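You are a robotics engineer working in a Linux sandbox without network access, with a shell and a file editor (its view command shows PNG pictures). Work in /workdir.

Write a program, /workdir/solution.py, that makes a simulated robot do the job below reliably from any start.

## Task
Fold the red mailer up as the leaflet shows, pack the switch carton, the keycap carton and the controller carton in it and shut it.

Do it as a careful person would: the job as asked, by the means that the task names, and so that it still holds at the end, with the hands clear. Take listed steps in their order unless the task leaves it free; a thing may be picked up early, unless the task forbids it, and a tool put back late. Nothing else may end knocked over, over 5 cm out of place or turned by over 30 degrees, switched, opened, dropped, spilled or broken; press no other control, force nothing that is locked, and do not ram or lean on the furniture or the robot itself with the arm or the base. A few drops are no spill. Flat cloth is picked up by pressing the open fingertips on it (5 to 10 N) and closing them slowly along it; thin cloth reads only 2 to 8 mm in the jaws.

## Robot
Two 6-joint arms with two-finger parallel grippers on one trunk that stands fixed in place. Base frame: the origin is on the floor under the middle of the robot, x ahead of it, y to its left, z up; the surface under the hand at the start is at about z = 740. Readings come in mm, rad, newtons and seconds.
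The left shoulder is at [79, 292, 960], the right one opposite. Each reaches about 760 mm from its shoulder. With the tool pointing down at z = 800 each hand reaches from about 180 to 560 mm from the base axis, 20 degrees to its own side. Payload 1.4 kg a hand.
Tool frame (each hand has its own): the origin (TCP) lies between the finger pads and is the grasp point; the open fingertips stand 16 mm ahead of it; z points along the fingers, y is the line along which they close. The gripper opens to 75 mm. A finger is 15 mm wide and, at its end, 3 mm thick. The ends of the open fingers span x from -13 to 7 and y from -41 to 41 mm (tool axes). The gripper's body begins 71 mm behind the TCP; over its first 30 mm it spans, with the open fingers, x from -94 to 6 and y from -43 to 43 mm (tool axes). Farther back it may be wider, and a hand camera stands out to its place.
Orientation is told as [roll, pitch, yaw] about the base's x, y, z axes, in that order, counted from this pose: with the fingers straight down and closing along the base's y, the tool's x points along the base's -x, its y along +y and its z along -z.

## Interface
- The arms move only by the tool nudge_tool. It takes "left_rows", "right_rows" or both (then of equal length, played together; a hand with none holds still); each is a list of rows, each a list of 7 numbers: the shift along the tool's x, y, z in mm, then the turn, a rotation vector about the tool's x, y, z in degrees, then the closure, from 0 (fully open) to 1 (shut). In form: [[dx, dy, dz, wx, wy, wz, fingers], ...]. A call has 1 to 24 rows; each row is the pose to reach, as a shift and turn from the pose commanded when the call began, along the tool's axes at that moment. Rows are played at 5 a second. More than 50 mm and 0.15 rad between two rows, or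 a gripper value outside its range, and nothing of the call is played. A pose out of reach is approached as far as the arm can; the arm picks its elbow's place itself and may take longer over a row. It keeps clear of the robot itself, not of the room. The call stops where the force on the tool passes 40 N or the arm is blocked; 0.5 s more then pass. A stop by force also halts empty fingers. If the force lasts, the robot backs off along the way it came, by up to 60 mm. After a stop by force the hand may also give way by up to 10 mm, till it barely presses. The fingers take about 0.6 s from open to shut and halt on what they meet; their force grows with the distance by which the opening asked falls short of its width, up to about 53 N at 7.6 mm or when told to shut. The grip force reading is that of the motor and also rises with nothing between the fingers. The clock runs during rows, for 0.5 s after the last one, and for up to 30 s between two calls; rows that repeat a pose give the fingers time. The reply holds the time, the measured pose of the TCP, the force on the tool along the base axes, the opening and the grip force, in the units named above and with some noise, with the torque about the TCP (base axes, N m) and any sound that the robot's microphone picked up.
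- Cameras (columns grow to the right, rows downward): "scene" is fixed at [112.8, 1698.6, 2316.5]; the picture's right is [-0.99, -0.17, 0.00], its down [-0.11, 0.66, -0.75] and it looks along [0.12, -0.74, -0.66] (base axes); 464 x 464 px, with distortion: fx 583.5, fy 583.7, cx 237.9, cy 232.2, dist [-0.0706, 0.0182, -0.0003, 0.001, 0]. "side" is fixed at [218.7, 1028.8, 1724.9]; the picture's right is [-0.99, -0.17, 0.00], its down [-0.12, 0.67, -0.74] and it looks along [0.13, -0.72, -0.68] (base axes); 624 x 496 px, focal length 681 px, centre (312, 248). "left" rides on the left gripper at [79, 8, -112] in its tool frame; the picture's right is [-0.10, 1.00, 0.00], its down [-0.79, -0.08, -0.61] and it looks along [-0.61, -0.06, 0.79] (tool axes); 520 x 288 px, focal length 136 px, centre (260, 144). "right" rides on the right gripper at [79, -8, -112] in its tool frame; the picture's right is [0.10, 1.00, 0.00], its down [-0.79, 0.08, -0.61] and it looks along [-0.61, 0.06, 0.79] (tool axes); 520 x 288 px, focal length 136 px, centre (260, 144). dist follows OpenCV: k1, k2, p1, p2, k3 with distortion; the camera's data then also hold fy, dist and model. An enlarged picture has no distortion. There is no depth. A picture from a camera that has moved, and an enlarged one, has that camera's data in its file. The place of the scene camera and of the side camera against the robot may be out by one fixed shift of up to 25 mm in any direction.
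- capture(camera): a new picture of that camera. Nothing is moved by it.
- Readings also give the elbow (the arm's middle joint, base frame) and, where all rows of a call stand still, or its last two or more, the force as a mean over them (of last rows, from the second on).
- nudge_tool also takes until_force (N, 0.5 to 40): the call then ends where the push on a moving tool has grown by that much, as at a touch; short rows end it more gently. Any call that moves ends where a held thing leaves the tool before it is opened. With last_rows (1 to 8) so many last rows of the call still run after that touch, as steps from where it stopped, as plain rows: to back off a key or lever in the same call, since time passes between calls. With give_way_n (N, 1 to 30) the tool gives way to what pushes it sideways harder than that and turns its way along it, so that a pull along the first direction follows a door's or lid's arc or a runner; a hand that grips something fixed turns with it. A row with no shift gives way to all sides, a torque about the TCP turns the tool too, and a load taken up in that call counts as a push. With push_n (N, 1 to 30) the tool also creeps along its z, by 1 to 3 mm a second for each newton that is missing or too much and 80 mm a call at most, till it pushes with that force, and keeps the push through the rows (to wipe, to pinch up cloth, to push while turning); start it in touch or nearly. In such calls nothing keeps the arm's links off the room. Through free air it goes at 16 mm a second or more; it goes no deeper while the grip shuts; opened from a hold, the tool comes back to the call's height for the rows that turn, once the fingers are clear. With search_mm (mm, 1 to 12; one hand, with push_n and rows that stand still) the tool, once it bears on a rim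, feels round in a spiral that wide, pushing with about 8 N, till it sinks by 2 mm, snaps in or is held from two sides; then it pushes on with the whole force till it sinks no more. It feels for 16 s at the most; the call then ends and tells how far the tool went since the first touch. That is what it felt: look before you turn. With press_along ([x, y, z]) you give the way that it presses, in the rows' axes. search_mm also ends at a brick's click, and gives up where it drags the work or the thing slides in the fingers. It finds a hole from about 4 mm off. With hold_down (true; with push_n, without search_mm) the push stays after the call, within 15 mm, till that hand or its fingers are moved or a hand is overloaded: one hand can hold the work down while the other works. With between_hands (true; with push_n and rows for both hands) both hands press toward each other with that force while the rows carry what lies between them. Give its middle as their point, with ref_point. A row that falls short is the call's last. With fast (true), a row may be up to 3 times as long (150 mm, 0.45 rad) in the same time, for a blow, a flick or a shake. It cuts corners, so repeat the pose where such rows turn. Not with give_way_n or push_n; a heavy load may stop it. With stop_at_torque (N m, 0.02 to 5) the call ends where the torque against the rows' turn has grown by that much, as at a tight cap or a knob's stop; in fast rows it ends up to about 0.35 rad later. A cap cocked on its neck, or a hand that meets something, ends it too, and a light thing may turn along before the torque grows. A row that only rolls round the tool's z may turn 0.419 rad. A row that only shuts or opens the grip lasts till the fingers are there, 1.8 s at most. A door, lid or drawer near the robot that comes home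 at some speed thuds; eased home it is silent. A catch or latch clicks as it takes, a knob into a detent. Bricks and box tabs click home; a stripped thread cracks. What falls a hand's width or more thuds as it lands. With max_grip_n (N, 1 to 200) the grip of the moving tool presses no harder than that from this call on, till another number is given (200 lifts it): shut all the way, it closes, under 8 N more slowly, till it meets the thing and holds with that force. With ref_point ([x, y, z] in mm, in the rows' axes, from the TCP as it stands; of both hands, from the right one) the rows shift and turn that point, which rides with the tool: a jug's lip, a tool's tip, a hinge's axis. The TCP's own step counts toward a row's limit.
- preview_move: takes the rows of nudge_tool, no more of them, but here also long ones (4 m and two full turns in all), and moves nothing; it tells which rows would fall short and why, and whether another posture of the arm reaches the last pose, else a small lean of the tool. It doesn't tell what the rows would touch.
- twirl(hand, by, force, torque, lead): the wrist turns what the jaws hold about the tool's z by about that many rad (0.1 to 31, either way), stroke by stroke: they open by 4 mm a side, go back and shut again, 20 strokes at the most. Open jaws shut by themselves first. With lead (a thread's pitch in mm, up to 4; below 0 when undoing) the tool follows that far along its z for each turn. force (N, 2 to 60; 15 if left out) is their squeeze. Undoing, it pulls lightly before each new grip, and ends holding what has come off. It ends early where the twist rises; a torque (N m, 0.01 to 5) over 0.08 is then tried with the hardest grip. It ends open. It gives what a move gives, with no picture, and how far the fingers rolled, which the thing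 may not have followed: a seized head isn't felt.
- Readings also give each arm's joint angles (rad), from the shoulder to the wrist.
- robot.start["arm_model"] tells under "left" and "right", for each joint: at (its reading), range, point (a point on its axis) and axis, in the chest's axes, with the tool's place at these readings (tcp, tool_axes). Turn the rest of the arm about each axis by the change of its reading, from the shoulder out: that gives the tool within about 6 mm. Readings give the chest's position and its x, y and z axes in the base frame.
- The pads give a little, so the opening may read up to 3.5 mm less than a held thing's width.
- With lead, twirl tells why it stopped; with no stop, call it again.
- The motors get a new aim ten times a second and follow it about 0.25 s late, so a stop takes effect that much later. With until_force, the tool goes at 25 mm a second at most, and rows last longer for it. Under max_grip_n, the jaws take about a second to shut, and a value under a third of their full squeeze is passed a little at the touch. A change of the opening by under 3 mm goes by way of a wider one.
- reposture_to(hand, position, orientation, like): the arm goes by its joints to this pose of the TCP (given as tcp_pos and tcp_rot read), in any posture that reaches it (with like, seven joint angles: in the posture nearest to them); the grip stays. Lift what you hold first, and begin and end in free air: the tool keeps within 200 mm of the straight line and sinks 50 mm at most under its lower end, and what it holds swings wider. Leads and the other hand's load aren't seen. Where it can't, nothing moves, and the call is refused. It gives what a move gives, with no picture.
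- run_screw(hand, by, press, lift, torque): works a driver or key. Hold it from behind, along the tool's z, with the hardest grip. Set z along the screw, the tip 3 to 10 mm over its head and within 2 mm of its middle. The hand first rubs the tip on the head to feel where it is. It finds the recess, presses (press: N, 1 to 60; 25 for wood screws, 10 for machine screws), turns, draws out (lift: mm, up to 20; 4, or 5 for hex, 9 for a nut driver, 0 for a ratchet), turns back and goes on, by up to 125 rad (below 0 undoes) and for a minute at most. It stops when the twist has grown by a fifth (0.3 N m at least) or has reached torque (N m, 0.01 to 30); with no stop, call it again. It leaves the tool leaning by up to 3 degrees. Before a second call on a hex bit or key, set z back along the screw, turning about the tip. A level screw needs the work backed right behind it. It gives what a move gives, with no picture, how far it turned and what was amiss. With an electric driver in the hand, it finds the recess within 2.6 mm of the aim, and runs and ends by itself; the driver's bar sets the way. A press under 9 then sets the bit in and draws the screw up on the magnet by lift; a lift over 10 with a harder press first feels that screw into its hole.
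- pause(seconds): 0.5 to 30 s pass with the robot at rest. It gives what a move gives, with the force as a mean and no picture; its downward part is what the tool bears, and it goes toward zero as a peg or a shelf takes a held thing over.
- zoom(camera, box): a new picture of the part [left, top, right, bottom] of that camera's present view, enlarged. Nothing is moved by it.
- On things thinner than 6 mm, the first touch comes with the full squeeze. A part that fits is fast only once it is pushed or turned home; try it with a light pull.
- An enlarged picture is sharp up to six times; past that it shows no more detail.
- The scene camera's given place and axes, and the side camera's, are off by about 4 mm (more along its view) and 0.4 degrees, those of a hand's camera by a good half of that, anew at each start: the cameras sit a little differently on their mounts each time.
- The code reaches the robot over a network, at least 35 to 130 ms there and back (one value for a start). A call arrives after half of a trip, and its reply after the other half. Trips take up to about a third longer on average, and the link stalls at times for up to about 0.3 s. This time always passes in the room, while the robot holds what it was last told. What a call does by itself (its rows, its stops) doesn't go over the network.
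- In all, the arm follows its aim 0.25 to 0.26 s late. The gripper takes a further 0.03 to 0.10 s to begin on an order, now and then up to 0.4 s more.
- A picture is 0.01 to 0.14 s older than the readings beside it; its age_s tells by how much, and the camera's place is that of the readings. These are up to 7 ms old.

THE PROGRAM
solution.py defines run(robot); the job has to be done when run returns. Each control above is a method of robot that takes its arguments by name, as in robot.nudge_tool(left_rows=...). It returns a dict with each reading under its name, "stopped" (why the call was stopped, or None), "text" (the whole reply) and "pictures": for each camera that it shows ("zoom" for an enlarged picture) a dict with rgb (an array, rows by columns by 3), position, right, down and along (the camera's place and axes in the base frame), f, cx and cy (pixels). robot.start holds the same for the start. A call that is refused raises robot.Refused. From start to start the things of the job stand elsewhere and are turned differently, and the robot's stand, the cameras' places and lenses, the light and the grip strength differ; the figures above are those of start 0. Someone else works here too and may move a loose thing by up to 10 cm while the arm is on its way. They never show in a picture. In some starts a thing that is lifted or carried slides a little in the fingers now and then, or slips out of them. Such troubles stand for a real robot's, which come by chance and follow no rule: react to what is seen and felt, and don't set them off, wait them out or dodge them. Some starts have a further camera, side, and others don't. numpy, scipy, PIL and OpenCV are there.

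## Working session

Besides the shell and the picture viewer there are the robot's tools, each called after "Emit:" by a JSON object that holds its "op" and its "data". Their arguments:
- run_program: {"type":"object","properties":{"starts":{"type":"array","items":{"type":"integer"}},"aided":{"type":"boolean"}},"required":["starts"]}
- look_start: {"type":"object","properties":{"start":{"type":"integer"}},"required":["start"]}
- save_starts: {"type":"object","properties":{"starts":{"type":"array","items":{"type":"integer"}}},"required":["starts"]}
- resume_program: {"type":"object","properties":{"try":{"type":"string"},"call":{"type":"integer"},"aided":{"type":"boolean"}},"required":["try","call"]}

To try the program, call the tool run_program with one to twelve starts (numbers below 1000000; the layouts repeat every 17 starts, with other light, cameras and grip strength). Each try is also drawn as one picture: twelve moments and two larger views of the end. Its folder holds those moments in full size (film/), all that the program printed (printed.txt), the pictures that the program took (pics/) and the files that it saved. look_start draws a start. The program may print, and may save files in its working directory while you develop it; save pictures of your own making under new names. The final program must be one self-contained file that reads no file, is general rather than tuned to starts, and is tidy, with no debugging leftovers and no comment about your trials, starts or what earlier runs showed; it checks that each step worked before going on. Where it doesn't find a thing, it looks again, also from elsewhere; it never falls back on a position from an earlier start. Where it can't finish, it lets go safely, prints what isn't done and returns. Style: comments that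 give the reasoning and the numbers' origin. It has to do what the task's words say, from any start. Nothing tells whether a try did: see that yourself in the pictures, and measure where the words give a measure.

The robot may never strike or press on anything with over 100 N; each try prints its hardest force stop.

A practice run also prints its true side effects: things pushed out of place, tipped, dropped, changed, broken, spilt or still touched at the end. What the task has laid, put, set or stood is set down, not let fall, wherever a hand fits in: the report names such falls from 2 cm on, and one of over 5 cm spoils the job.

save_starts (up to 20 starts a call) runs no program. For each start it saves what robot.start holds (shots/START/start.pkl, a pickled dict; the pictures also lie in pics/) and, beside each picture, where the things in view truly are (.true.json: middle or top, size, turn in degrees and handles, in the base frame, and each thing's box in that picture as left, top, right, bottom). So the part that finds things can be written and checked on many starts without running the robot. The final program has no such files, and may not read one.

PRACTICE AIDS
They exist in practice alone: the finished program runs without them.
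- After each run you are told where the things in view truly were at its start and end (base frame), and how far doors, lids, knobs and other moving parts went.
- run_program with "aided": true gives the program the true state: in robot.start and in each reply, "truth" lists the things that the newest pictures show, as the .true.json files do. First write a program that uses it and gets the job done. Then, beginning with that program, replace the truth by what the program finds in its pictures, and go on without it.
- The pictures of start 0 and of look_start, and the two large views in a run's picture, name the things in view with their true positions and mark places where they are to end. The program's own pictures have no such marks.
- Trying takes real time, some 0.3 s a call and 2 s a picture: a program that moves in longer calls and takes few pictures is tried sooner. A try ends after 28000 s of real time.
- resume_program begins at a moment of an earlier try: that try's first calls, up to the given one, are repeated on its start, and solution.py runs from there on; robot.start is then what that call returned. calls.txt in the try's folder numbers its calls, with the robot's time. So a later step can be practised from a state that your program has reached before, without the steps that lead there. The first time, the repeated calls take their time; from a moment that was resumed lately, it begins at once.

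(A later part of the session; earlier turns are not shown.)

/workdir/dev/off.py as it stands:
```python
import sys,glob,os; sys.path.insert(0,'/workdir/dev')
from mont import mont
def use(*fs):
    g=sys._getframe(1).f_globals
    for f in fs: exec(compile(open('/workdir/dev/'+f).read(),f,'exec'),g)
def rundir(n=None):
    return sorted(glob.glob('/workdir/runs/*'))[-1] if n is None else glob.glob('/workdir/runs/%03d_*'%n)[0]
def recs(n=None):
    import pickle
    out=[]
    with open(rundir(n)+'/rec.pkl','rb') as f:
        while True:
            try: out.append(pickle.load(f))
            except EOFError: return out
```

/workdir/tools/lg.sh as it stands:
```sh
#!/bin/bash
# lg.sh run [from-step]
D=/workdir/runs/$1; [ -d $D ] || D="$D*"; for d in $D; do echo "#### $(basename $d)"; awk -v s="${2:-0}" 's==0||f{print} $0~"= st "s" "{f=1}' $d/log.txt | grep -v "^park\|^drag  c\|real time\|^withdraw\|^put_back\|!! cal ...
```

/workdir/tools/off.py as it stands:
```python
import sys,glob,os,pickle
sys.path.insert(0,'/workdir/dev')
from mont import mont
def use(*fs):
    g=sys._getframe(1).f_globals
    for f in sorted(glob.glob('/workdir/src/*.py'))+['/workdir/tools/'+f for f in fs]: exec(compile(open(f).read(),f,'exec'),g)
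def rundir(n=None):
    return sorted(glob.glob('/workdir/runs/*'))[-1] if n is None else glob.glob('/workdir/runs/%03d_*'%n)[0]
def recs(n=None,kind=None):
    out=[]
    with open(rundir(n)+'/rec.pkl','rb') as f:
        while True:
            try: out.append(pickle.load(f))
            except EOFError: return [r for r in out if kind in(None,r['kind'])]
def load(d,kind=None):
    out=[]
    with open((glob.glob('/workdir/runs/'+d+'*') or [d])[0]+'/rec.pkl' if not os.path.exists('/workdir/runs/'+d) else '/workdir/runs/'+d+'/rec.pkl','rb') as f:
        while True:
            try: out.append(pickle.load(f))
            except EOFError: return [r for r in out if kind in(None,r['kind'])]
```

```bash
cd /workdir; awk '/shutting the lid/{f=1} /- the job/{f=0} f' runs/080_start0/solution.py; sed -n '329,350p' runs/080_start0/calls.txt | tr '\n' ';'; cat tools/t13.py
```

```text
# -------------------------------------------------------------------------------- shutting the lid
# `ajar` is the lid's angle over the tray. Tuck and wings spring back to about 50 degrees, so each of
# them has to be held while it goes in: the wings first, as they meet the walls first.

def on_wing(fold, wing, down=0, slant=28, pull=0, **rest):
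    panel = panel_poses({**fold, 'right wing': wing})['right wing']
    return pinching(panel, (113, 172, CARD / 2), slant, force=(0, -pull, -down), **rest)


def fold_tuck(rig):
    """Take the tuck from its side and turn it square, while the left hand steadies the lid by its wing."""
    lid, tuck, wing = (rig.fold.get(name, 0) for name in ('lid', 'tuck', 'left wing'))

    def bent(angle, give=0):
        return {**rig.fold, 'tuck': angle, 'lid': lid - give}

    def on_tuck(fold, pull=0, **rest):
        return pinching(panel_poses(fold)['tuck'], (57, 234, CARD / 2), 22, force=(0, pull, 0), **rest)

    rig.move_both({'right': [Way((200, 20, 190), held(40, 0, 60), gap=45), *[on_tuck(bent(tuck), out=out) for out in (75, 35, 0)]],
                   'left': [Way((200, 10, 160), held(35, 0, 60), gap=45), *[on_wing(rig.fold, wing, out=out) for out in (55, 25, 0)]]})
    rig.grip(HANDS, 0, 40)
    # The lid is drawn back a little meanwhile, so that its own crease does not take a set.
    up = [bent(angle, 6 * (angle / 93) ** 2) for angle in np.linspace(tuck, 93, 7)[1:]]
    rig.move_both({'right': [on_tuck(fold, min(1, fold['tuck'] / 20)) for fold in up],
                   'left': [on_wing(fold, wing, 3) for fold in up]}, in_step=True)
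    rig.wait(2)
    down = bent(72, 3), bent(52)
    rig.move_both({'right': [on_tuck(fold) for fold in down], 'left': [on_wing(fold, wing, 3) for fold in down]}, in_step=True)
    rig.move_both({'right': [on_tuck(bent(52), out=out, gap=22) for out in (0, 35, 75)],
                   'left': [on_wing(rig.fold, wing, out=out, gap=22) for out in (0, 25, 55)]}, max_grip_n=200)
    rig.fold['tuck'] = 50


def astride(ajar, tuck, on_lid, on_tuck, u, lean, wider=0):
    """The open fingers over the tuck's crease, their tips so far from it on the lid and on the tuck."""
    poses, edge = panel_poses({'back': 90, 'lid': 90 - ajar, 'tuck': tuck}), PANELS['tuck'].at[1]
    far, near = apply(poses['lid'], (u, edge - on_lid, 0)), apply(poses['tuck'], (u, edge + on_tuck, 0))
    span = far - near
    return Way((far + near) / 2 - wider / 2 * unit(span), rx(np.degrees(np.arctan2(span[2], span[1]))) @ held(lean, 0, 90),
               part=(4, 0, 16), gap=np.linalg.norm(span) + wider)


def on_ridge(ajar, down=0, above=0, tuck=55):
    return shifted(astride(ajar, tuck, 12, 18, 15, np.interp(ajar, [35, 60], [40, 58])), (0, 0, above), (0, 0, -down))


def squeezing(ajar, tuck, moment, above=0, wider=0):
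    """Closing the fingers folds the tuck under the lid; together they put this moment on the lid's crease."""
    on_tuck, on_lid = np.interp(tuck, [55, 118], [40, 33]), np.interp(tuck, [50, 110], [25, 31])
    depth = PANELS['tuck'].at[1] - PANELS['lid'].at[1]
    near = 163 * np.clip((tuck - 52) / 41, 0, 1) / on_tuck
    far = max(0, moment - near * (on_tuck + depth * cos(tuck))) / (depth - on_lid)
    way = astride(ajar, tuck, on_lid, on_tuck, 5, np.interp(tuck / 2 - ajar, [-30, 10], [58, 40]), wider)
    return shifted(way, (0, 0, above), rx(tuck - ajar) @ [0, 0, -near] + rx(-ajar) @ [0, 0, -far])


def on_lid(ajar, pitch, gap, force, above=0):
    """The far finger alone on the lid."""
    return Way(on_panel({'back': 90, 'lid': 90 - ajar}, 'lid', (5, 178.6, 0)) + [0, 0, above], rx(pitch) @ held(40, 0, 90),
               rx(-ajar) @ [0, 0, -force], (4, -gap / 2, 16), gap)


def shut_lid(rig):
    """Lead both wings in between the side walls, then the tuck behind the front wall, and press the lid home."""
    back, wings = rig.fold['back'], {hand: rig.fold.get(f'{hand} wing', 0) for hand in HANDS}

    def carried(ajar, down=3, pull=1, **rest):
        upright = np.interp(ajar, [75, 97], [89, back])
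        return on_wing({'back': upright, 'lid': 180 - ajar - upright}, 91, down, 28 + max(0, 74 - ajar), pull, **rest)

    def let_go(outs):
        return [carried(54, 0, 0, out=out, gap=14) for out in outs]

    rig.move_both({hand: [Way((200, 10, 160), held(35, 0, 60), gap=45),
                          *[on_wing(rig.fold, wings[hand], out=out) for out in (55, 25, 0)]] for hand in HANDS})
    rig.grip(HANDS, 0, 35)
    rig.move_both({hand: [on_wing(rig.fold, angle, 2) for angle in np.linspace(wings[hand], 91, 6)[1:]] for hand in HANDS},
                  in_step=True)
    rig.mirror(*map(carried, (90, 82, 75)))
    # From here on the hands cannot turn with the lid, so the wings swivel in a light grip. They are
    # caught between the walls below 61 degrees; one hand or the other keeps the lid under that.
    rig.grip(HANDS, 0, 6, 2)
    rig.mirror(*map(carried, (70, 65, 60, 54)))
    rig.move('left', *let_go((0, 25, 60)), Way((170, -70, 150), held(45, 35, 50), gap=28), on_ridge(55, 0, 45, 80),
             on_ridge(60, 0, 18), on_ridge(60, 0, 6), on_ridge(60, 1), on_ridge(60, 3.5))
    rig.move('right', *let_go((0, 25, 55)), max_grip_n=200)
    wall = WALL_TOP, held(22, 12)
    rig.move_both({'left': [on_ridge(*step) for step in ((58, 6), (54, 5), (48, 3.5), (42, 3))],
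                   'right': [Way((150, -60, 130), held(15, 50, 5), gap=0), Way((110, -30, 105), wall[1])]})
    rig.move('right', *land(*wall, 20))
    # At 118 degrees the tuck's edge passes inside the front wall.
    rig.move('left', squeezing(45, 55, 0, 5, -20), squeezing(45, 55, 60, 2), squeezing(45, 55, 100),
             *[squeezing(45, tuck, 170) for tuck in (65, 80, 95, 107, 118)])
    rig.move('left', *[squeezing(*step, 260) for step in ((40, 118), (35, 118), (31, 118), (27, 116), (22, 112))])
    rig.move('left', *[on_lid(*step) for step in ((21, 20, 48, 4), (19, 5, 60, 5), (10, 3, 60, 7), (0, 0, 60, 8), (-2, 0, 60, 9))])
    rig.wait(SETTLE)
    rig.move('left', *[on_lid(0, 0, 60, 0, above) for above in (0, 15, 50)])
    rig.move('right', *unpin(*wall))
    rig.fold.update({'back': 90, 'lid': 90, 'tuck': 90, 'left wing': 90, 'right wing': 90})


329 630.0 s capture;330 630.1 s capture;331 635.8 s nudge_tool;332 638.4 s nudge_tool;333 642.4 s nudge_tool;334 644.2 s nudge_tool;335 645.1 s nudge_tool;336 646.5 s nudge_tool;337 652.5 s nudge_tool;338 653.9 s nudge_tool;339 655.3 s nudge_tool;340 658.3 s nudge_tool;341 660.7 s nudge_tool;342 664.1 s nudge_tool;343 666.2 s nudge_tool;344 668.8 s nudge_tool;345 673.4 s pause;346 674.9 s nudge_tool;347 677.8 s nudge_tool;348 679.4 s nudge_tool;349 680.5 s nudge_tool;350 681.9 s nudge_tool;from dry import *
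rig=fake(3); OPT['cartons']=False
Rig.width=lambda s,h:s.arm[h].gap if s.arm[h].gap else 30
rig.box=on_table(425,0,-90); rig.fold={'front':77,'back':71,'right wing':5,**{f'{h} {e} ear':84 for h in HANDS for e in('front','back')}}
def lk(): rig.mirror(BESIDE,frame=lookout_frame(rig))
def do(f,*a):
    t=rig.reply['t']; print('==',f.__name__,*a); f(rig,*a); lk(); print('   t',round(rig.reply['t']-t))
lk(); do(roll_side,'right'); do(roll_side,'left')
def pick(rig,name,p):
    h=hand_for(rig.cartons[name]); rig.swing(h,grip_on(25,0,60,75),rig.cartons[name]); rig.move(h,grip_on(25,0,0,SIZES[name][0]),grip_on(25,0,LOW),frame=rig.cartons[name]); rig.carrying=Taken(h,name,rig.cartons[name],25); return rig.carrying
import dry; dry.pick=pick; rig.fold['back']=86
for s in(1,-1):
  rig.cartons={'switch':on_table(480,375*s,-90),'keycap':on_table(480,-375*s,-90),'controller':on_table(370,-375*s,-90)}
  for k in BERTHS: do(pack,k)
do(fold_tuck); do(fold_wings); do(lead_wings_in); do(shut_lid)
```

```bash
cd /workdir; cat tools/dry.py; ls runs/082_start3/pics | tail -42 | grep png | tr '\n' ' '
```

```text
"""Perfect tracking with clearance notes. import and call fake(start)."""
from off import *
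use('hooks.py')
os.makedirs('/tmp/dry',exist_ok=True); os.chdir('/tmp/dry')
def hand_points(open_=0.):
    s=np.array([0,6,12,17,24,32,40,48,54,60,64,68,70]); back=np.interp(s,[0,17,32,48,60,68],[-4,-18,-30,-46,-67,-92]); th=np.interp(s,[0,13,29,49,70],[2.2,4.8,8.3,17.5,26])
    F=[];T=[]
    for si,b,t in zip(s,back,th):
        for x in np.linspace(b,6,6):
            for y in(open_/2,open_/2+t):
                for sg in(-1,1): (T if si<15 else F).append([x,sg*y,16-si])
    rails=[[x,y,z] for x in np.linspace(-94,6,7) for y in np.linspace(-43,43,7) for z in(-71,-94)]
    return [('tip',np.array(T),0),('fin',np.array(F),0),('rail',np.array(rails),0),('motor',np.array([[-44,0,z] for z in(-100,-120,-140,-160)]),30),
      ('cam',np.array([[x,0,-122] for x in(20,45,70)]),7),('cam',np.array([[88,0,-122]]),19)]
def arm_points(a,T,open_=0.):
    q,e=a.chain.inverse(T,a.q_aim); F,J,P=a.chain.forward(q); ax=J[3:,4]
    out=[(n,apply(T,p),r) for n,p,r in hand_points(open_)]
    out+=[('m5',np.array([P[4]+ax*k for k in(40,20,0,-22)]),32),('wrist',np.array([P[3],(P[3]+P[4])/2]),38),('fore',np.linspace(P[3],P[2],8),32)]
    return out,q
def poly_dist(Y,pl):
    a=pl; b=np.roll(pl,-1,0); t=b-a; D=Y[:,None,:2]-a; s=np.clip((D*t).sum(2)/((t*t).sum(1)+1e-9),0,1)
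    d=np.linalg.norm(D-s[...,None]*t,axis=2).min(1)
    cr=((a[:,1]>Y[:,1:2])!=(b[:,1]>Y[:,1:2]))&(D[...,0]<t[:,0]*D[...,1]/(t[:,1]+1e-12))
    return np.hypot(np.where(cr.sum(1)%2,0,d),Y[:,2]-1.5)-1.5
PL={n:p.outline[:,:2] for n,p in PANELS.items()}
LINK=('m5','wrist','fore')
OPT=dict(card=True,quiet=False,notes=[],skip=())
def play(s,paths,**kw):
    n=max(len(p) for p in paths.values()); worst={}; PP={k:inv(s.box@P) for k,P in panel_poses(s.fold).items()}
    def note(k,d,lim,i):
        if d<lim and d<worst.get(k,(1e9,))[0] and not any(x in k for x in OPT['skip']): worst[k]=(d,i)
    A={h:arm_points(s.arm[h],s.arm[h].aim,s.arm[h].gap)[0] for h in HANDS}
    C={h:arm_points(s.arm[h],s.arm[h].command)[0] for h in HANDS}
    for i in range(n):
        for h,p in paths.items():
            a=s.arm[h]; row=p[min(i,len(p)-1)]; a.gap=row.gap
            try: a.plan(row.pose,row.load)
            except Trouble: print('   UNREACHABLE',h,i,apply(row.pose,TIP).round()); raise
            a.q=a.q_aim; C[h],qc=arm_points(a,a.command)
            note(h[0]+'.STRAIN',-np.degrees(np.abs(qc-a.q).max()),-11.5,i)
            m=np.degrees(np.minimum(qc-a.chain.low,a.chain.high-qc)); note('%s.j%d'%(h[0],m.argmin()+1),m.min(),6,i)
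            A[h]=arm_points(a,row.pose,a.gap)[0]
            for part,X,r in A[h]:
                if part!='tip' and OPT['card']:
                    for k,I in PP.items(): note('%s.%s-%s'%(h[0],part,short(k)),poly_dist(apply(I,X),PL[k]).min()-r,3 if part=='fin' else 8,i)
                for k,T in (s.cartons.items() if OPT.get('cartons',True) else ()):
                    D=np.maximum(np.abs(apply(inv(T),X)-[0,0,9])-[40,20,10],0); note('%s.%s-%s'%(h[0],part,k),np.linalg.norm(D,axis=1).min()-r,8,i)
                note('%s.%s-table'%(h[0],part),X[:,2].min()-r-TABLE,-.7 if part=='tip' else 4,i)
                D=np.maximum(np.abs(X[:,[0,2]]-[0,823])-[160,27],0); note('%s.%s-shelf'%(h[0],part),np.linalg.norm(D,axis=1).min()-r,10,i)
            for part,X,r in C[h]:
                D=np.maximum(np.abs(X[:,[0,2]]-[0,800])-[160,50],0); note('CMD %s.%s-shelf'%(h[0],part),np.linalg.norm(D,axis=1).min()-r,15,i)
                D=np.c_[X[:,0]-60,np.abs(X[:,1])-300,np.maximum(X[:,2]-1000,0)]; note('CMD %s.%s-shoulder'%(h[0],part),np.linalg.norm(D,axis=1).min()-r,75,i)
        for (p,X,r),(_,X2,_) in zip(A['left'],C['left']):
            for (q,Y,t),(_,Y2,_) in zip(A['right'],C['right']):
                note('hands',np.linalg.norm(X[:,None]-Y,axis=2).min()-r-t,12,i)
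                if (p in LINK and q in LINK+('motor','rail')) or (q in LINK and p in('motor','rail')):
                    note('LINKS '+p+'/'+q,np.linalg.norm(X2[:,None]-Y2,axis=2).min()-r-t,(10 if 'rail' in(p,q) else 25),i)
    s.reply['t']+=n*.2+.6*np.ceil(n/24)
    if worst:
        f=sys._getframe(1)
        while os.path.basename(f.f_code.co_filename) in('b_arm.py','dry.py'): f=f.f_back
        msg='   %s:%d [%d rows] '%(f.f_code.co_name,f.f_lineno,n)+', '.join('%s %.0f@%d'%(k,*v) for k,v in worst.items()); OPT['notes'].append(msg)
        if not OPT['quiet']: print(msg)
Rig.play=play
def wait(s,t): s.reply['t']+=t
Rig.wait=wait
class FakeRobot:
    class Refused(Exception): pass
def fake(n=3):
    r=FakeRobot(); r.start=pickle.load(open('/workdir/shots/%d/start.pkl'%n,'rb')); rig=Rig(r); rig.reply=dict(rig.reply)
    t=pickle.load(open('/workdir/dev/truth.pkl','rb'))[n]; m=t['red mailer']; rig.box=on_table(*m['centre'][:2],m['yaw']); rig.truth=t
    return rig
def state(path,n=3):
    global STATE
    STATE=base64.b64encode(open('/workdir/runs/'+path,'rb').read()); r=FakeRobot(); r.start=pickle.load(open('/workdir/shots/%d/start.pkl'%n,'rb')); r.start={'text':''}; rig=restore(r); rig.reply={'t':0}; return rig
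355_zoom.png 357_zoom.png 359_left.png 360_right.png 363_zoom.png 365_zoom.png 367_zoom.png 369_left.png 370_right.png 372_zoom.png 373_zoom.png 382_left.png 383_right.png 385_left.png 386_right.png 390_zoom.png 391_zoom.png 401_left.png 402_right.png 404_left.png 405_right.png 
```

```bash
cd /workdir; cat tools/mv.py; python3 tools/mv.py 080_start0 331 347 2>&1 | cut -c1-220; ls runs/080_start0/film; grep -o "red mailer lid turns[^;]*" -r runs/080_start0/*.txt | head
```

```text
from off import *
use('hooks.py')
d,a,b=sys.argv[1],int(sys.argv[2]),int(sys.argv[3]); keep=sys.argv[4].split(',') if len(sys.argv)>4 else None
for r in load(d,'move'):
    if a<=r['call']<=b:
        tr=r['r'].get('truth',[]); T={short(LONG.get(e['name'].replace('red mailer ',''),e['name'].replace('red mailer ',''))):round(e['now']) for e in tr if 'now' in e and abs(e['now'])>1}
        m=[e for e in tr if e['name']=='red mailer']
        print(r['call'],'%.0f'%r['r']['t'],*[tuple(apply(inv(r['box'])@r['true'][h],TIP).round().astype(int).tolist()) for h in HANDS],'w%.0f/%.0f'%(r['r']['left_gripper_width'],r['r']['right_gripper_width']),'F%.0f/%.0f'%(r['r']['left_force'][2],r['r']['right_force'][2]),
          ' '.join('%s=%d'%kv for kv in sorted(T.items()) if keep is None or kv[0] in keep),'|',*(('%.0f %.0f %.0f y%.0f t%s'%(*m[0]['centre'],m[0]['yaw'],m[0].get('tilt')),) if m else ()))
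331 636 (-113, 65, 118) (111, 64, 121) w45/46 F-1/-1 lbe=89 li=100 lo=90 lt=79 rbe=89 ri=93 ro=89 rt=86 rw=4 | 436 -6 741 y-88 t0
332 638 (-113, 65, 122) (111, 64, 122) w2/2 F0/-0 lbe=89 li=100 lo=90 lt=79 lw=-2 rbe=89 ri=93 ro=89 rt=86 rw=4 | 436 -6 742 y-88 t0
333 642 (-83, 35, 123) (82, 35, 124) w2/2 F0/2 lbe=89 li=100 lo=90 lt=79 lw=90 rbe=89 ri=93 rt=86 rw=90 tuck=50 | 437 -5 742 y-89 t0
334 644 (-82, 5, 110) (82, 5, 110) w2/2 F5/3 lbe=89 lfe=89 li=100 lo=90 lt=79 lw=91 rfe=89 ri=93 ro=90 rt=86 rw=90 | 436 -6 741 y-89 t0
335 645 (-83, 5, 110) (82, 5, 109) w3/3 F4/5 lbe=89 lfe=89 li=100 lo=90 lt=79 lw=90 rfe=89 ri=93 ro=90 rt=86 rw=90 | 436 -6 741 y-89 t0
336 646 (-81, -9, 96) (81, -8, 95) w3/3 F6/6 lbe=90 lfe=89 li=100 lo=90 lt=79 lw=91 rfe=89 ri=94 ro=90 rt=86 rw=90 | 436 -6 741 y-89 t0
337 652 (-14, -5, 168) (82, -8, 95) w26/3 F-0/5 back=91 front=85 lid=27 lw=84 rbe=90 rfe=89 ri=94 ro=90 rt=86 rw=90 tuck=46 | 437 -6 741 y-89 t0
338 654 (-13, 1, 151) (82, -8, 95) w29/3 F4/2 front=85 lid=27 lt=79 lw=84 rbe=90 rfe=89 ri=94 ro=90 rt=86 rw=90 tuck=46 | 437 -6 741 y-89 t0
339 655 (-14, 2, 150) (82, -64, 102) w29/14 F3/-3 front=85 lid=26 lt=79 lw=84 rbe=89 rfe=89 ri=94 ro=90 rt=86 rw=82 tuck=52 | 436 -6 741 y-89 t0
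340 658 (-12, -9, 138) (111, -31, 104) w29/0 F5/-0 front=85 lid=29 lt=79 lw=85 rbe=89 rfe=89 ri=90 ro=90 rt=89 rw=82 tuck=88 | 436 -6 741 y-89 t0
341 661 (-12, -11, 138) (92, -18, 60) w29/0 F5/20 front=85 lid=30 lt=79 lw=85 rbe=89 rfe=89 ri=86 ro=90 rt=93 rw=83 tuck=86 | 436 -6 741 y-89 t0
342 664 (0, -4, 116) (91, -18, 59) w35/0 F4/20 front=85 lid=29 lt=79 lw=85 rbe=89 rfe=89 ri=86 ro=90 rt=94 rw=83 tuck=131 | 434 -5 741 y-88 t0
343 666 (1, 0, 107) (91, -18, 59) w40/0 F5/20 front=85 lid=30 lt=79 lw=86 rbe=90 rfe=89 ri=85 ro=90 rt=95 rw=83 tuck=144 | 434 -5 741 y-88 t0
344 669 (3, -6, 89) (91, -18, 59) w61/0 F16/20 back=91 front=85 lid=25 lw=81 rbe=90 rfe=89 ri=85 ro=90 rt=95 rw=80 tuck=106 | 434 -5 741 y-88 t0
346 675 (-9, -22, 108) (88, -22, 60) w61/0 F-3/21 back=91 lid=12 lt=79 lw=59 rbe=90 rfe=89 ri=85 ro=90 rt=95 rw=76 tuck=111 | 407 1 744 y-74 t2
347 678 (-4, -44, 116) (114, -31, 168) w59/0 F-0/-0 back=91 front=85 lbe=90 li=100 lid=9 lt=79 lw=50 ri=85 rt=94 rw=52 tuck=79 | 378 4 743 y-87 t1
00_0s.png
01_37s.png
02_66s.png
03_105s.png
04_133s.png
05_197s.png
06_263s.png
07_375s.png
08_465s.png
09_644s.png
10_758s.png
11_852s.png
```

```bash
cd /workdir; grep -n "^[A-Z].* c[0-9]\|^ *3[0-2][0-9] l" runs/082_start3/log.txt | head -3; ls runs/082_start3/pics | grep zoom.png | tail -14 | tr '\n' ' '; cat dev/mont.py
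```

```text
74:    308 l [71.6, 14.7, 126.0] off [-10.1, -1.8, 7.5] w 0.1 lbe=89 li=98 lw=42 lo=90 lt=81 rbe=89 ri=97 rw=42 rt=82 tuck=49 | 374 3 y-95 t0
76:    310 l [70.7, -15.5, 89.9] off [-8.5, -2.3, 4.9] w 0.1 lbe=89 li=98 lw=44 lo=90 lt=81 rbe=89 ri=97 rw=42 ro=90 rt=82 | 344 2 y-96 t0
78:    312 l [155.9, -13.7, 108.0] off [-0.0, -0.3, -0.1] w 0.1 lbe=89 lfe=89 li=98 lw=42 lo=90 lt=81 rbe=89 ri=97 rw=42 ro=90 rt=82 | 343 2 y-96 t0
068_zoom.png 295_zoom.png 308_zoom.png 322_zoom.png 353_zoom.png 355_zoom.png 357_zoom.png 363_zoom.png 365_zoom.png 367_zoom.png 372_zoom.png 373_zoom.png 390_zoom.png 391_zoom.png import sys,cv2,numpy as np
def mont(ims,out,cols=3):
    ims=[cv2.imread(i) if isinstance(i,str) else i for i in ims]
    h=max(i.shape[0] for i in ims); w=max(i.shape[1] for i in ims); n=(len(ims)+cols-1)//cols
    W=np.zeros((h*n,w*cols,3),np.uint8)
    for k,i in enumerate(ims): W[k//cols*h:k//cols*h+i.shape[0],k%cols*w:k%cols*w+i.shape[1]]=i
    cv2.imwrite(out,W)
if __name__=='__main__': mont(sys.argv[2:],'/workdir/pics/m.png',int(sys.argv[1]))
```

```bash
cd /workdir; for s in 3 5 6 8 10 4; do W=210 tools/lg.sh 082_start$s | grep -v "^ *[0-9]* [lr] " | head -24; done
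```

```text
#### 082_start3

calibrate  c29 err 5 -1 0.3
survey  c32 s 498 247 (5 1 5) k 359 -322 (7 -4 1) c 488 -212 (17 -0 0)
pick switch c37 p0 w37.7 s 501 246 (6 -0 0) > c43 [0.001 @317 24 -89  [st1
pick keycap c48 p0 w38.8 k 355 -317 (3 -0 0) > c54 [0.001 @317 24 -89  [st2
pick controller c59 p0 w31.3 c 477 -214 (4 -1 -1) > c65 [0.002 @318 24 -89  [st3 > c71 [0.001 @296 -14 -89 
lift_back  c83  > c86 [0.001 @292 -11 -90 back=77/78? [st4 > c92 [0.007 @420 -1 -90 back=70/78?
start_front  c101  > c108 [0.003 @445 9 -99 front=24/25? back=68/69? rw=7/5 [st5 > c114 [0.005 @431 1 -91 
raise_front  c119  > c126 [0.005 @432 1 -91 front=83/84? back=68/69? [st6
raise_back  c131  > c138 [0.01 @432 1 -91 front=83/84? back=80/81? [st7
fold_ears right c148  > c155 [0.007 @432 1 -91 front=78/79? back=70/71? rfe=87/88 rbe=82/83 [st8
fold_ears left c165  > c172 [0.007 @431 -0 -91 front=78/79? back=70/70? lfe=89/87 lbe=82/82? [st9
XX roll_side right call 187 stopped in row 3 (right hand):  42 N > c202 [0.016 @436 38 -97 front=83/84? back=81/90? ro=52/50 > c208 [0.011 @422 1 -91 back=75/90? <222 click>
roll_side right c224 click > c231 [0.019 @424 3 -91 front=85/85? back=89/90? ro=89/90 [st10 <242 click>
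roll_side left c244 click > c251 [0.021 @427 5 -91 front=84/85? back=88/88? lo=91/90 [st11
pick switch c256 p25 w37.7 s 480 376 (9 -2 0)
pack switch c261  > c264 [0.028 @428 5 -90
  in_tray True switch uvz [-51.   0.  12. yaw -1 tilt 0 [st12
pick keycap c269 p25 w38.9 k 482 -375 (7 -1 0)
pack keycap c274  > c277 [0.028 @429 5 -91
  in_tray True keycap uvz [50.  0. 11. yaw 1 tilt 0 [st13
pick controller c282 p25 w31.1 c 376 -376 (8 0 0)
pack controller c287  > c290 [0.029 @428 5 -91
#### 082_start5

calibrate  c29 err -3 0 -0.1
survey  c32 s 509 133 (0 -1 -2) k 479 -432 (-4 -3 -1) c 355 -444 (-4 -4 -2)
pick switch c37 p0 w37.6 s 511 133 (2 0 -0) > c43 [0.001 @399 -94 -83  [st1
pick keycap c49 p0 w39.3 k 477 -433 (-6 -3 -1) > c55 [0.001 @399 -93 -83  [st2
pick controller c60 p0 w31.2 c 356 -443 (-7 -1 -1) > c66 [0.001 @399 -94 -83  [st3 > c72 [0.002 @339 -28 -90 
lift_back  c84  > c87 [0.006 @335 -26 -91 back=77/78? lid=5/3? [st4 > c93 [0.005 @427 -3 -90 
start_front  c102  > c109 [0.006 @451 7 -99 front=25/26? back=68/70? lid=4/2? rw=7/6 [st5 > c115 [0.003 @431 1 -92 
raise_front  c120  > c127 [0.004 @432 1 -92 front=83/84? back=69/70? [st6
raise_back  c132  > c139 [0.007 @431 2 -92 front=83/84? back=80/81? lid=4/4? [st7
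fold_ears right c149  > c156 [0.004 @432 1 -92 front=78/79? back=69/70? lid=4/3? rfe=90/89 rbe=81/82 [st8
fold_ears left c166  > c173 [0.004 @431 -0 -92 front=78/79? back=69/70? lid=3/3? lfe=86/85 lbe=81/80? [st9
roll_side right c191  > c198 [0.007 @445 11 -89 front=82/83? back=79/90? lid=1/4? ro=49/48 rbe=90/82? > c204 [0.005 @433 9 -88 back=76/90? ro=49/40 rbe=90/82? > c210 [0.006 @429 8 -89 back=76/90? ro=49/40 rbe=9
roll_side right c226 click > c233 [0.016 @431 12 -89 front=85/84? back=90/90? ro=89/90 [st10 <244 click>
roll_side left c246 click > c253 [0.017 @433 15 -89 front=84/84? back=87/89? lo=88/90 [st11 > c259 [0.02 @434 1 -90
pick switch c264 p25 w28.7 s 480 376 (6 -0 0)
XX pack switch call 265 stopped in row 1 (left hand): the held thing left the tool;) > c277 [0.021 @434 0 -90
  in_tray False switch uvz [-376.   39.    9. yaw 0 tilt 0
survey  c280 s 478 378 (2 0 0)
pick switch c285 p25 w37.7 s 476 377 (-0 -2 0)
pack switch c290  > c293 [0.021 @434 1 -90
  in_tray True switch uvz [-53.   2.  12. yaw -1 tilt 0 [st12
pick keycap c298 p25 w38.9 k 483 -376 (2 -2 0)
#### 082_start6

calibrate  c29 err 3 -3 -0.2
survey  c32 s 486 255 (5 -3 1) k 309 -362 (4 -3 0) c 482 -420 (8 -7 -2)
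pick switch c45 p0 w37.6 s 476 194 (6 -1 -1) > c51 [0.001 @271 -18 -90  [st1
pick keycap c56 p0 w39.0 k 308 -364 (2 -3 -1) > c62 [0.001 @271 -18 -90  [st2
pick controller c67 p0 w31.5 c 477 -413 (4 -1 -0) > c73 [0.001 @271 -17 -90  [st3 > c79 [0.002 @293 -20 -90 
lift_back  c91  > c94 [0.014 @289 -17 -91 back=76/78? lid=3/1? rw=4/3 [st4 > c100 [0.011 @425 -1 -90 back=69/78?
start_front  c109  > c116 [0.015 @448 10 -99 front=25/26? back=67/69? rw=7/5 [st5 > c122 [0.01 @430 2 -91 
raise_front  c127  > c134 [0.009 @430 2 -91 front=83/84? back=68/69? [st6
raise_back  c139  > c146 [0.013 @430 2 -91 front=83/84? back=80/81? lid=3/1? [st7
fold_ears right c156  > c163 [0.011 @430 2 -91 front=78/79? back=70/71? rfe=87/89 rbe=80/82 [st8
fold_ears left c173  > c180 [0.01 @429 1 -91 front=78/79? back=69/69? lfe=88/86 lbe=82/81? [st9
roll_side right c198  > c205 [0.023 @440 13 -90 front=83/83? back=80/91? ro=49/48 rbe=90/82? > c211 [0.022 @433 -2 -87 back=77/91? rbe=90/81 <225 click>
roll_side right c227 click > c234 [0.014 @436 -2 -85 front=85/85? back=89/90? ro=88/90 [st10 <245 click>
roll_side left c247 click > c254 [0.017 @441 -1 -86 front=86/85? back=87/89? lid=-0/-3? lo=91/90 [st11
pick switch c259 p25 w37.4 s 482 377 (10 -1 0)
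pack switch c264  > c267 [0.02 @442 -2 -85
  in_tray True switch uvz [-53.  -2.  12. yaw 0 tilt 0 [st12 > c273 [0.02 @427 -19 -90 > c279 [0.052 @428 0 -90
pick keycap c284 p25 w39.0 k 374 -376 (8 -2 0)
pack keycap c289  > c292 [0.053 @428 1 -90
  in_tray True keycap uvz [50. -2. 11. yaw 1 tilt 0 [st13
  in_tray True controller uvz [375.  51.   8. yaw 0 tilt 0
fold_tuck  c298  > c301 [0.026 @431 0 -90 lid=1/-3? tuck=49/50? rw=4/3 [st15
#### 082_start8

calibrate  c29 err -20 -0 0.0
survey  c38 s 529 209 (-17 -2 4) k 462 -353 (-20 -0 0) c 504 -193 (-17 3 0)
pick switch c43 p0 w37.4 s 529 212 (-18 -0 0) > c49 [0.001 @315 46 -117  [st1
pick keycap c54 p0 w38.8 k 463 -354 (-19 -2 -0) > c60 [0.001 @315 46 -117  [st2
pick controller c65 p0 w31.5 c 507 -198 (-15 -2 -0) > c71 [0.001 @315 46 -117  [st3 > c77 [0.001 @285 -15 -91 
lift_back  c89  > c92 [0.001 @276 -9 -94 back=76/77? rw=4/4 [st4 > c98 [0.015 @419 -1 -91 back=69/77?
start_front  c107  > c114 [0.01 @441 11 -99 front=23/25? back=68/68? rw=6/6 [st5 > c120 [0.015 @422 0 -90 
XX raise_front  call 123 stopped in row 15 (left hand): the arm was blocked (hand on something outside);) > c138 [0.015 @469 3 -85 front=69/69? back=68/68? [st6 > c144 [0.019 @421 1 -89 
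raise_back  c149  > c156 [0.004 @421 1 -89 front=68/69? back=80/81? [st7
fold_ears right c166  > c173 [0.013 @421 1 -89 front=65/65? back=69/70? rfe=87/84 rbe=82/82? [st8
fold_ears left c183  > c190 [0.013 @421 0 -89 front=65/66? back=70/70? lfe=88/85 lbe=82/82 [st9
roll_side right c208  > c215 [0.006 @420 4 -90 front=65/67? back=80/90? ro=50/51 rbe=90/82?
XX roll_side right call 230 stopped in row 3 (right hand): the arm was blocked;) > c245 [0.006 @425 3 -89 front=69/69? back=80/80? ro=50/52 rbe=90/82?
XX roll_side right call 260 stopped in row 3 (right hand): the arm was blocked;) > c275 [0.017 @430 4 -88 front=69/69? back=80/80? ro=49/51 rbe=90/82?
XX roll_side right call 289 stopped in row 3 (right hand):  40 N > c304 [0.018 @436 0 -85 front=69/69? back=80/81? ro=50/52 rbe=90/82?

#### 082_start10

  no blank right 20
calibrate  c29 err 5 7 1.8
survey  c38 s 440 312 (-7 13 2) k 510 -251 (16 18 3) c 233 -310 (13 6 2)
pick switch c43 p0 w37.3 s 441 315 (-6 15 3) > c49 [0.001 @301 -30 -93  [st1
pick keycap c54 p0 w39.0 k 511 -251 (18 16 3) > c60 [0.001 @301 -30 -93  [st2
pick controller c65 p0 w30.9 c 237 -308 (13 7 2) > c71 [0.002 @301 -30 -93  [st3
lift_back  c83  > c86 [0.001 @293 -24 -96 back=76/77? rw=5/3 [st4 > c92 [0.01 @420 -1 -91 back=69/77?
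start_front  c101  > c108 [0.005 @442 8 -100 front=26/27? back=67/69? rw=7/5 [st5 > c114 [0.008 @430 2 -90 
raise_front  c119  > c126 [0.006 @431 3 -89 front=82/83? back=68/69? [st6
raise_back  c131  > c138 [0.002 @431 2 -89 front=82/83? back=79/81? lid=3/1? [st7
fold_ears right c148  > c155 [0.008 @431 3 -89 front=77/78? back=69/70? rfe=86/88 rbe=79/81? [st8
fold_ears left c165  > c172 [0.009 @432 3 -89 front=77/78? back=69/70? lfe=87/85 lbe=82/81? [st9 <188 click>
roll_side right c190 click > c197 [0.009 @436 11 -89 front=84/83? back=89/90? ro=88/90 [st10 <210 click>
roll_side left c212 click > c219 [0.007 @438 13 -89 front=84/84? back=88/89? lo=91/90 [st11 > c225 [0.008 @439 5 -89  > c231 [0.009 @440 5 -89  > c237 [0.006 @443 5 -90  > c243 [0.015 @420 -27 -88 > c249 [0.01 
pick switch c260 p25 w37.7 s 480 375 (-6 14 2)
pack switch c265  > c268 [0.009 @423 -0 -88
  in_tray True switch uvz [-55.   1.  12. yaw -3 tilt 0 [st12
pick keycap c273 p25 w39.1 k 482 -376 (22 14 2)
pack keycap c278  > c281 [0.008 @427 -0 -88
  in_tray True keycap uvz [49. -3. 11. yaw -1 tilt 0 [st13
pick controller c286 p25 w31.1 c 374 -375 (22 12 2)
pack controller c291  > c294 [0.009 @427 0 -88
#### 082_start4

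calibrate  c29 err -1 3 1.0
survey  c35 s 425 237 (-3 5 2) k 444 -281 (5 5 0) c 208 -379 (4 2 4)
pick switch c40 p0 w37.4 s 426 238 (-3 7 1) > c46 [0.001 @337 -14 -66  [st1
pick keycap c51 p0 w38.9 k 443 -284 (2 4 1) > c57 [0.001 @337 -13 -66  [st2
  !! call 59 "right hand out of reach, approached as far as the arm can: row 1 (row 1: the arm would meet the robots body; short by 5.0 mm and 0.07 rad)"
XX pick controller call 59 a hand fell short of its pose)
XX park controller call 59 a hand fell short of its pose) > c70 [0.001 @338 -13 -66 
  !! call 72 "right hand out of reach, approached as far as the arm can: row 1 (row 1: the arm would meet the robots body; short by 4.0 mm and 0.052 rad)"
XX pick controller call 72 a hand fell short of its pose)
XX park controller call 72 a hand fell short of its pose) > c83 [0.001 @337 -14 -66 
  !! call 87 "right hand out of reach, approached as far as the arm can: row 1 (row 1: the arm would meet the robots body; short by 6.0 mm and 0.017 rad)"
XX pick controller call 87 a hand fell short of its pose)
XX park controller call 87 a hand fell short of its pose) > c98 [0.001 @337 -14 -66 
XX pick controller call 99 "stopped in row 24 (right hand): the arm was blocked (arm near the robots body);")
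XX park controller call 99 "stopped in row 24 (right hand): the arm was blocked (arm near the robots body);") > c110 [0.001 @338 -14 -66 
```

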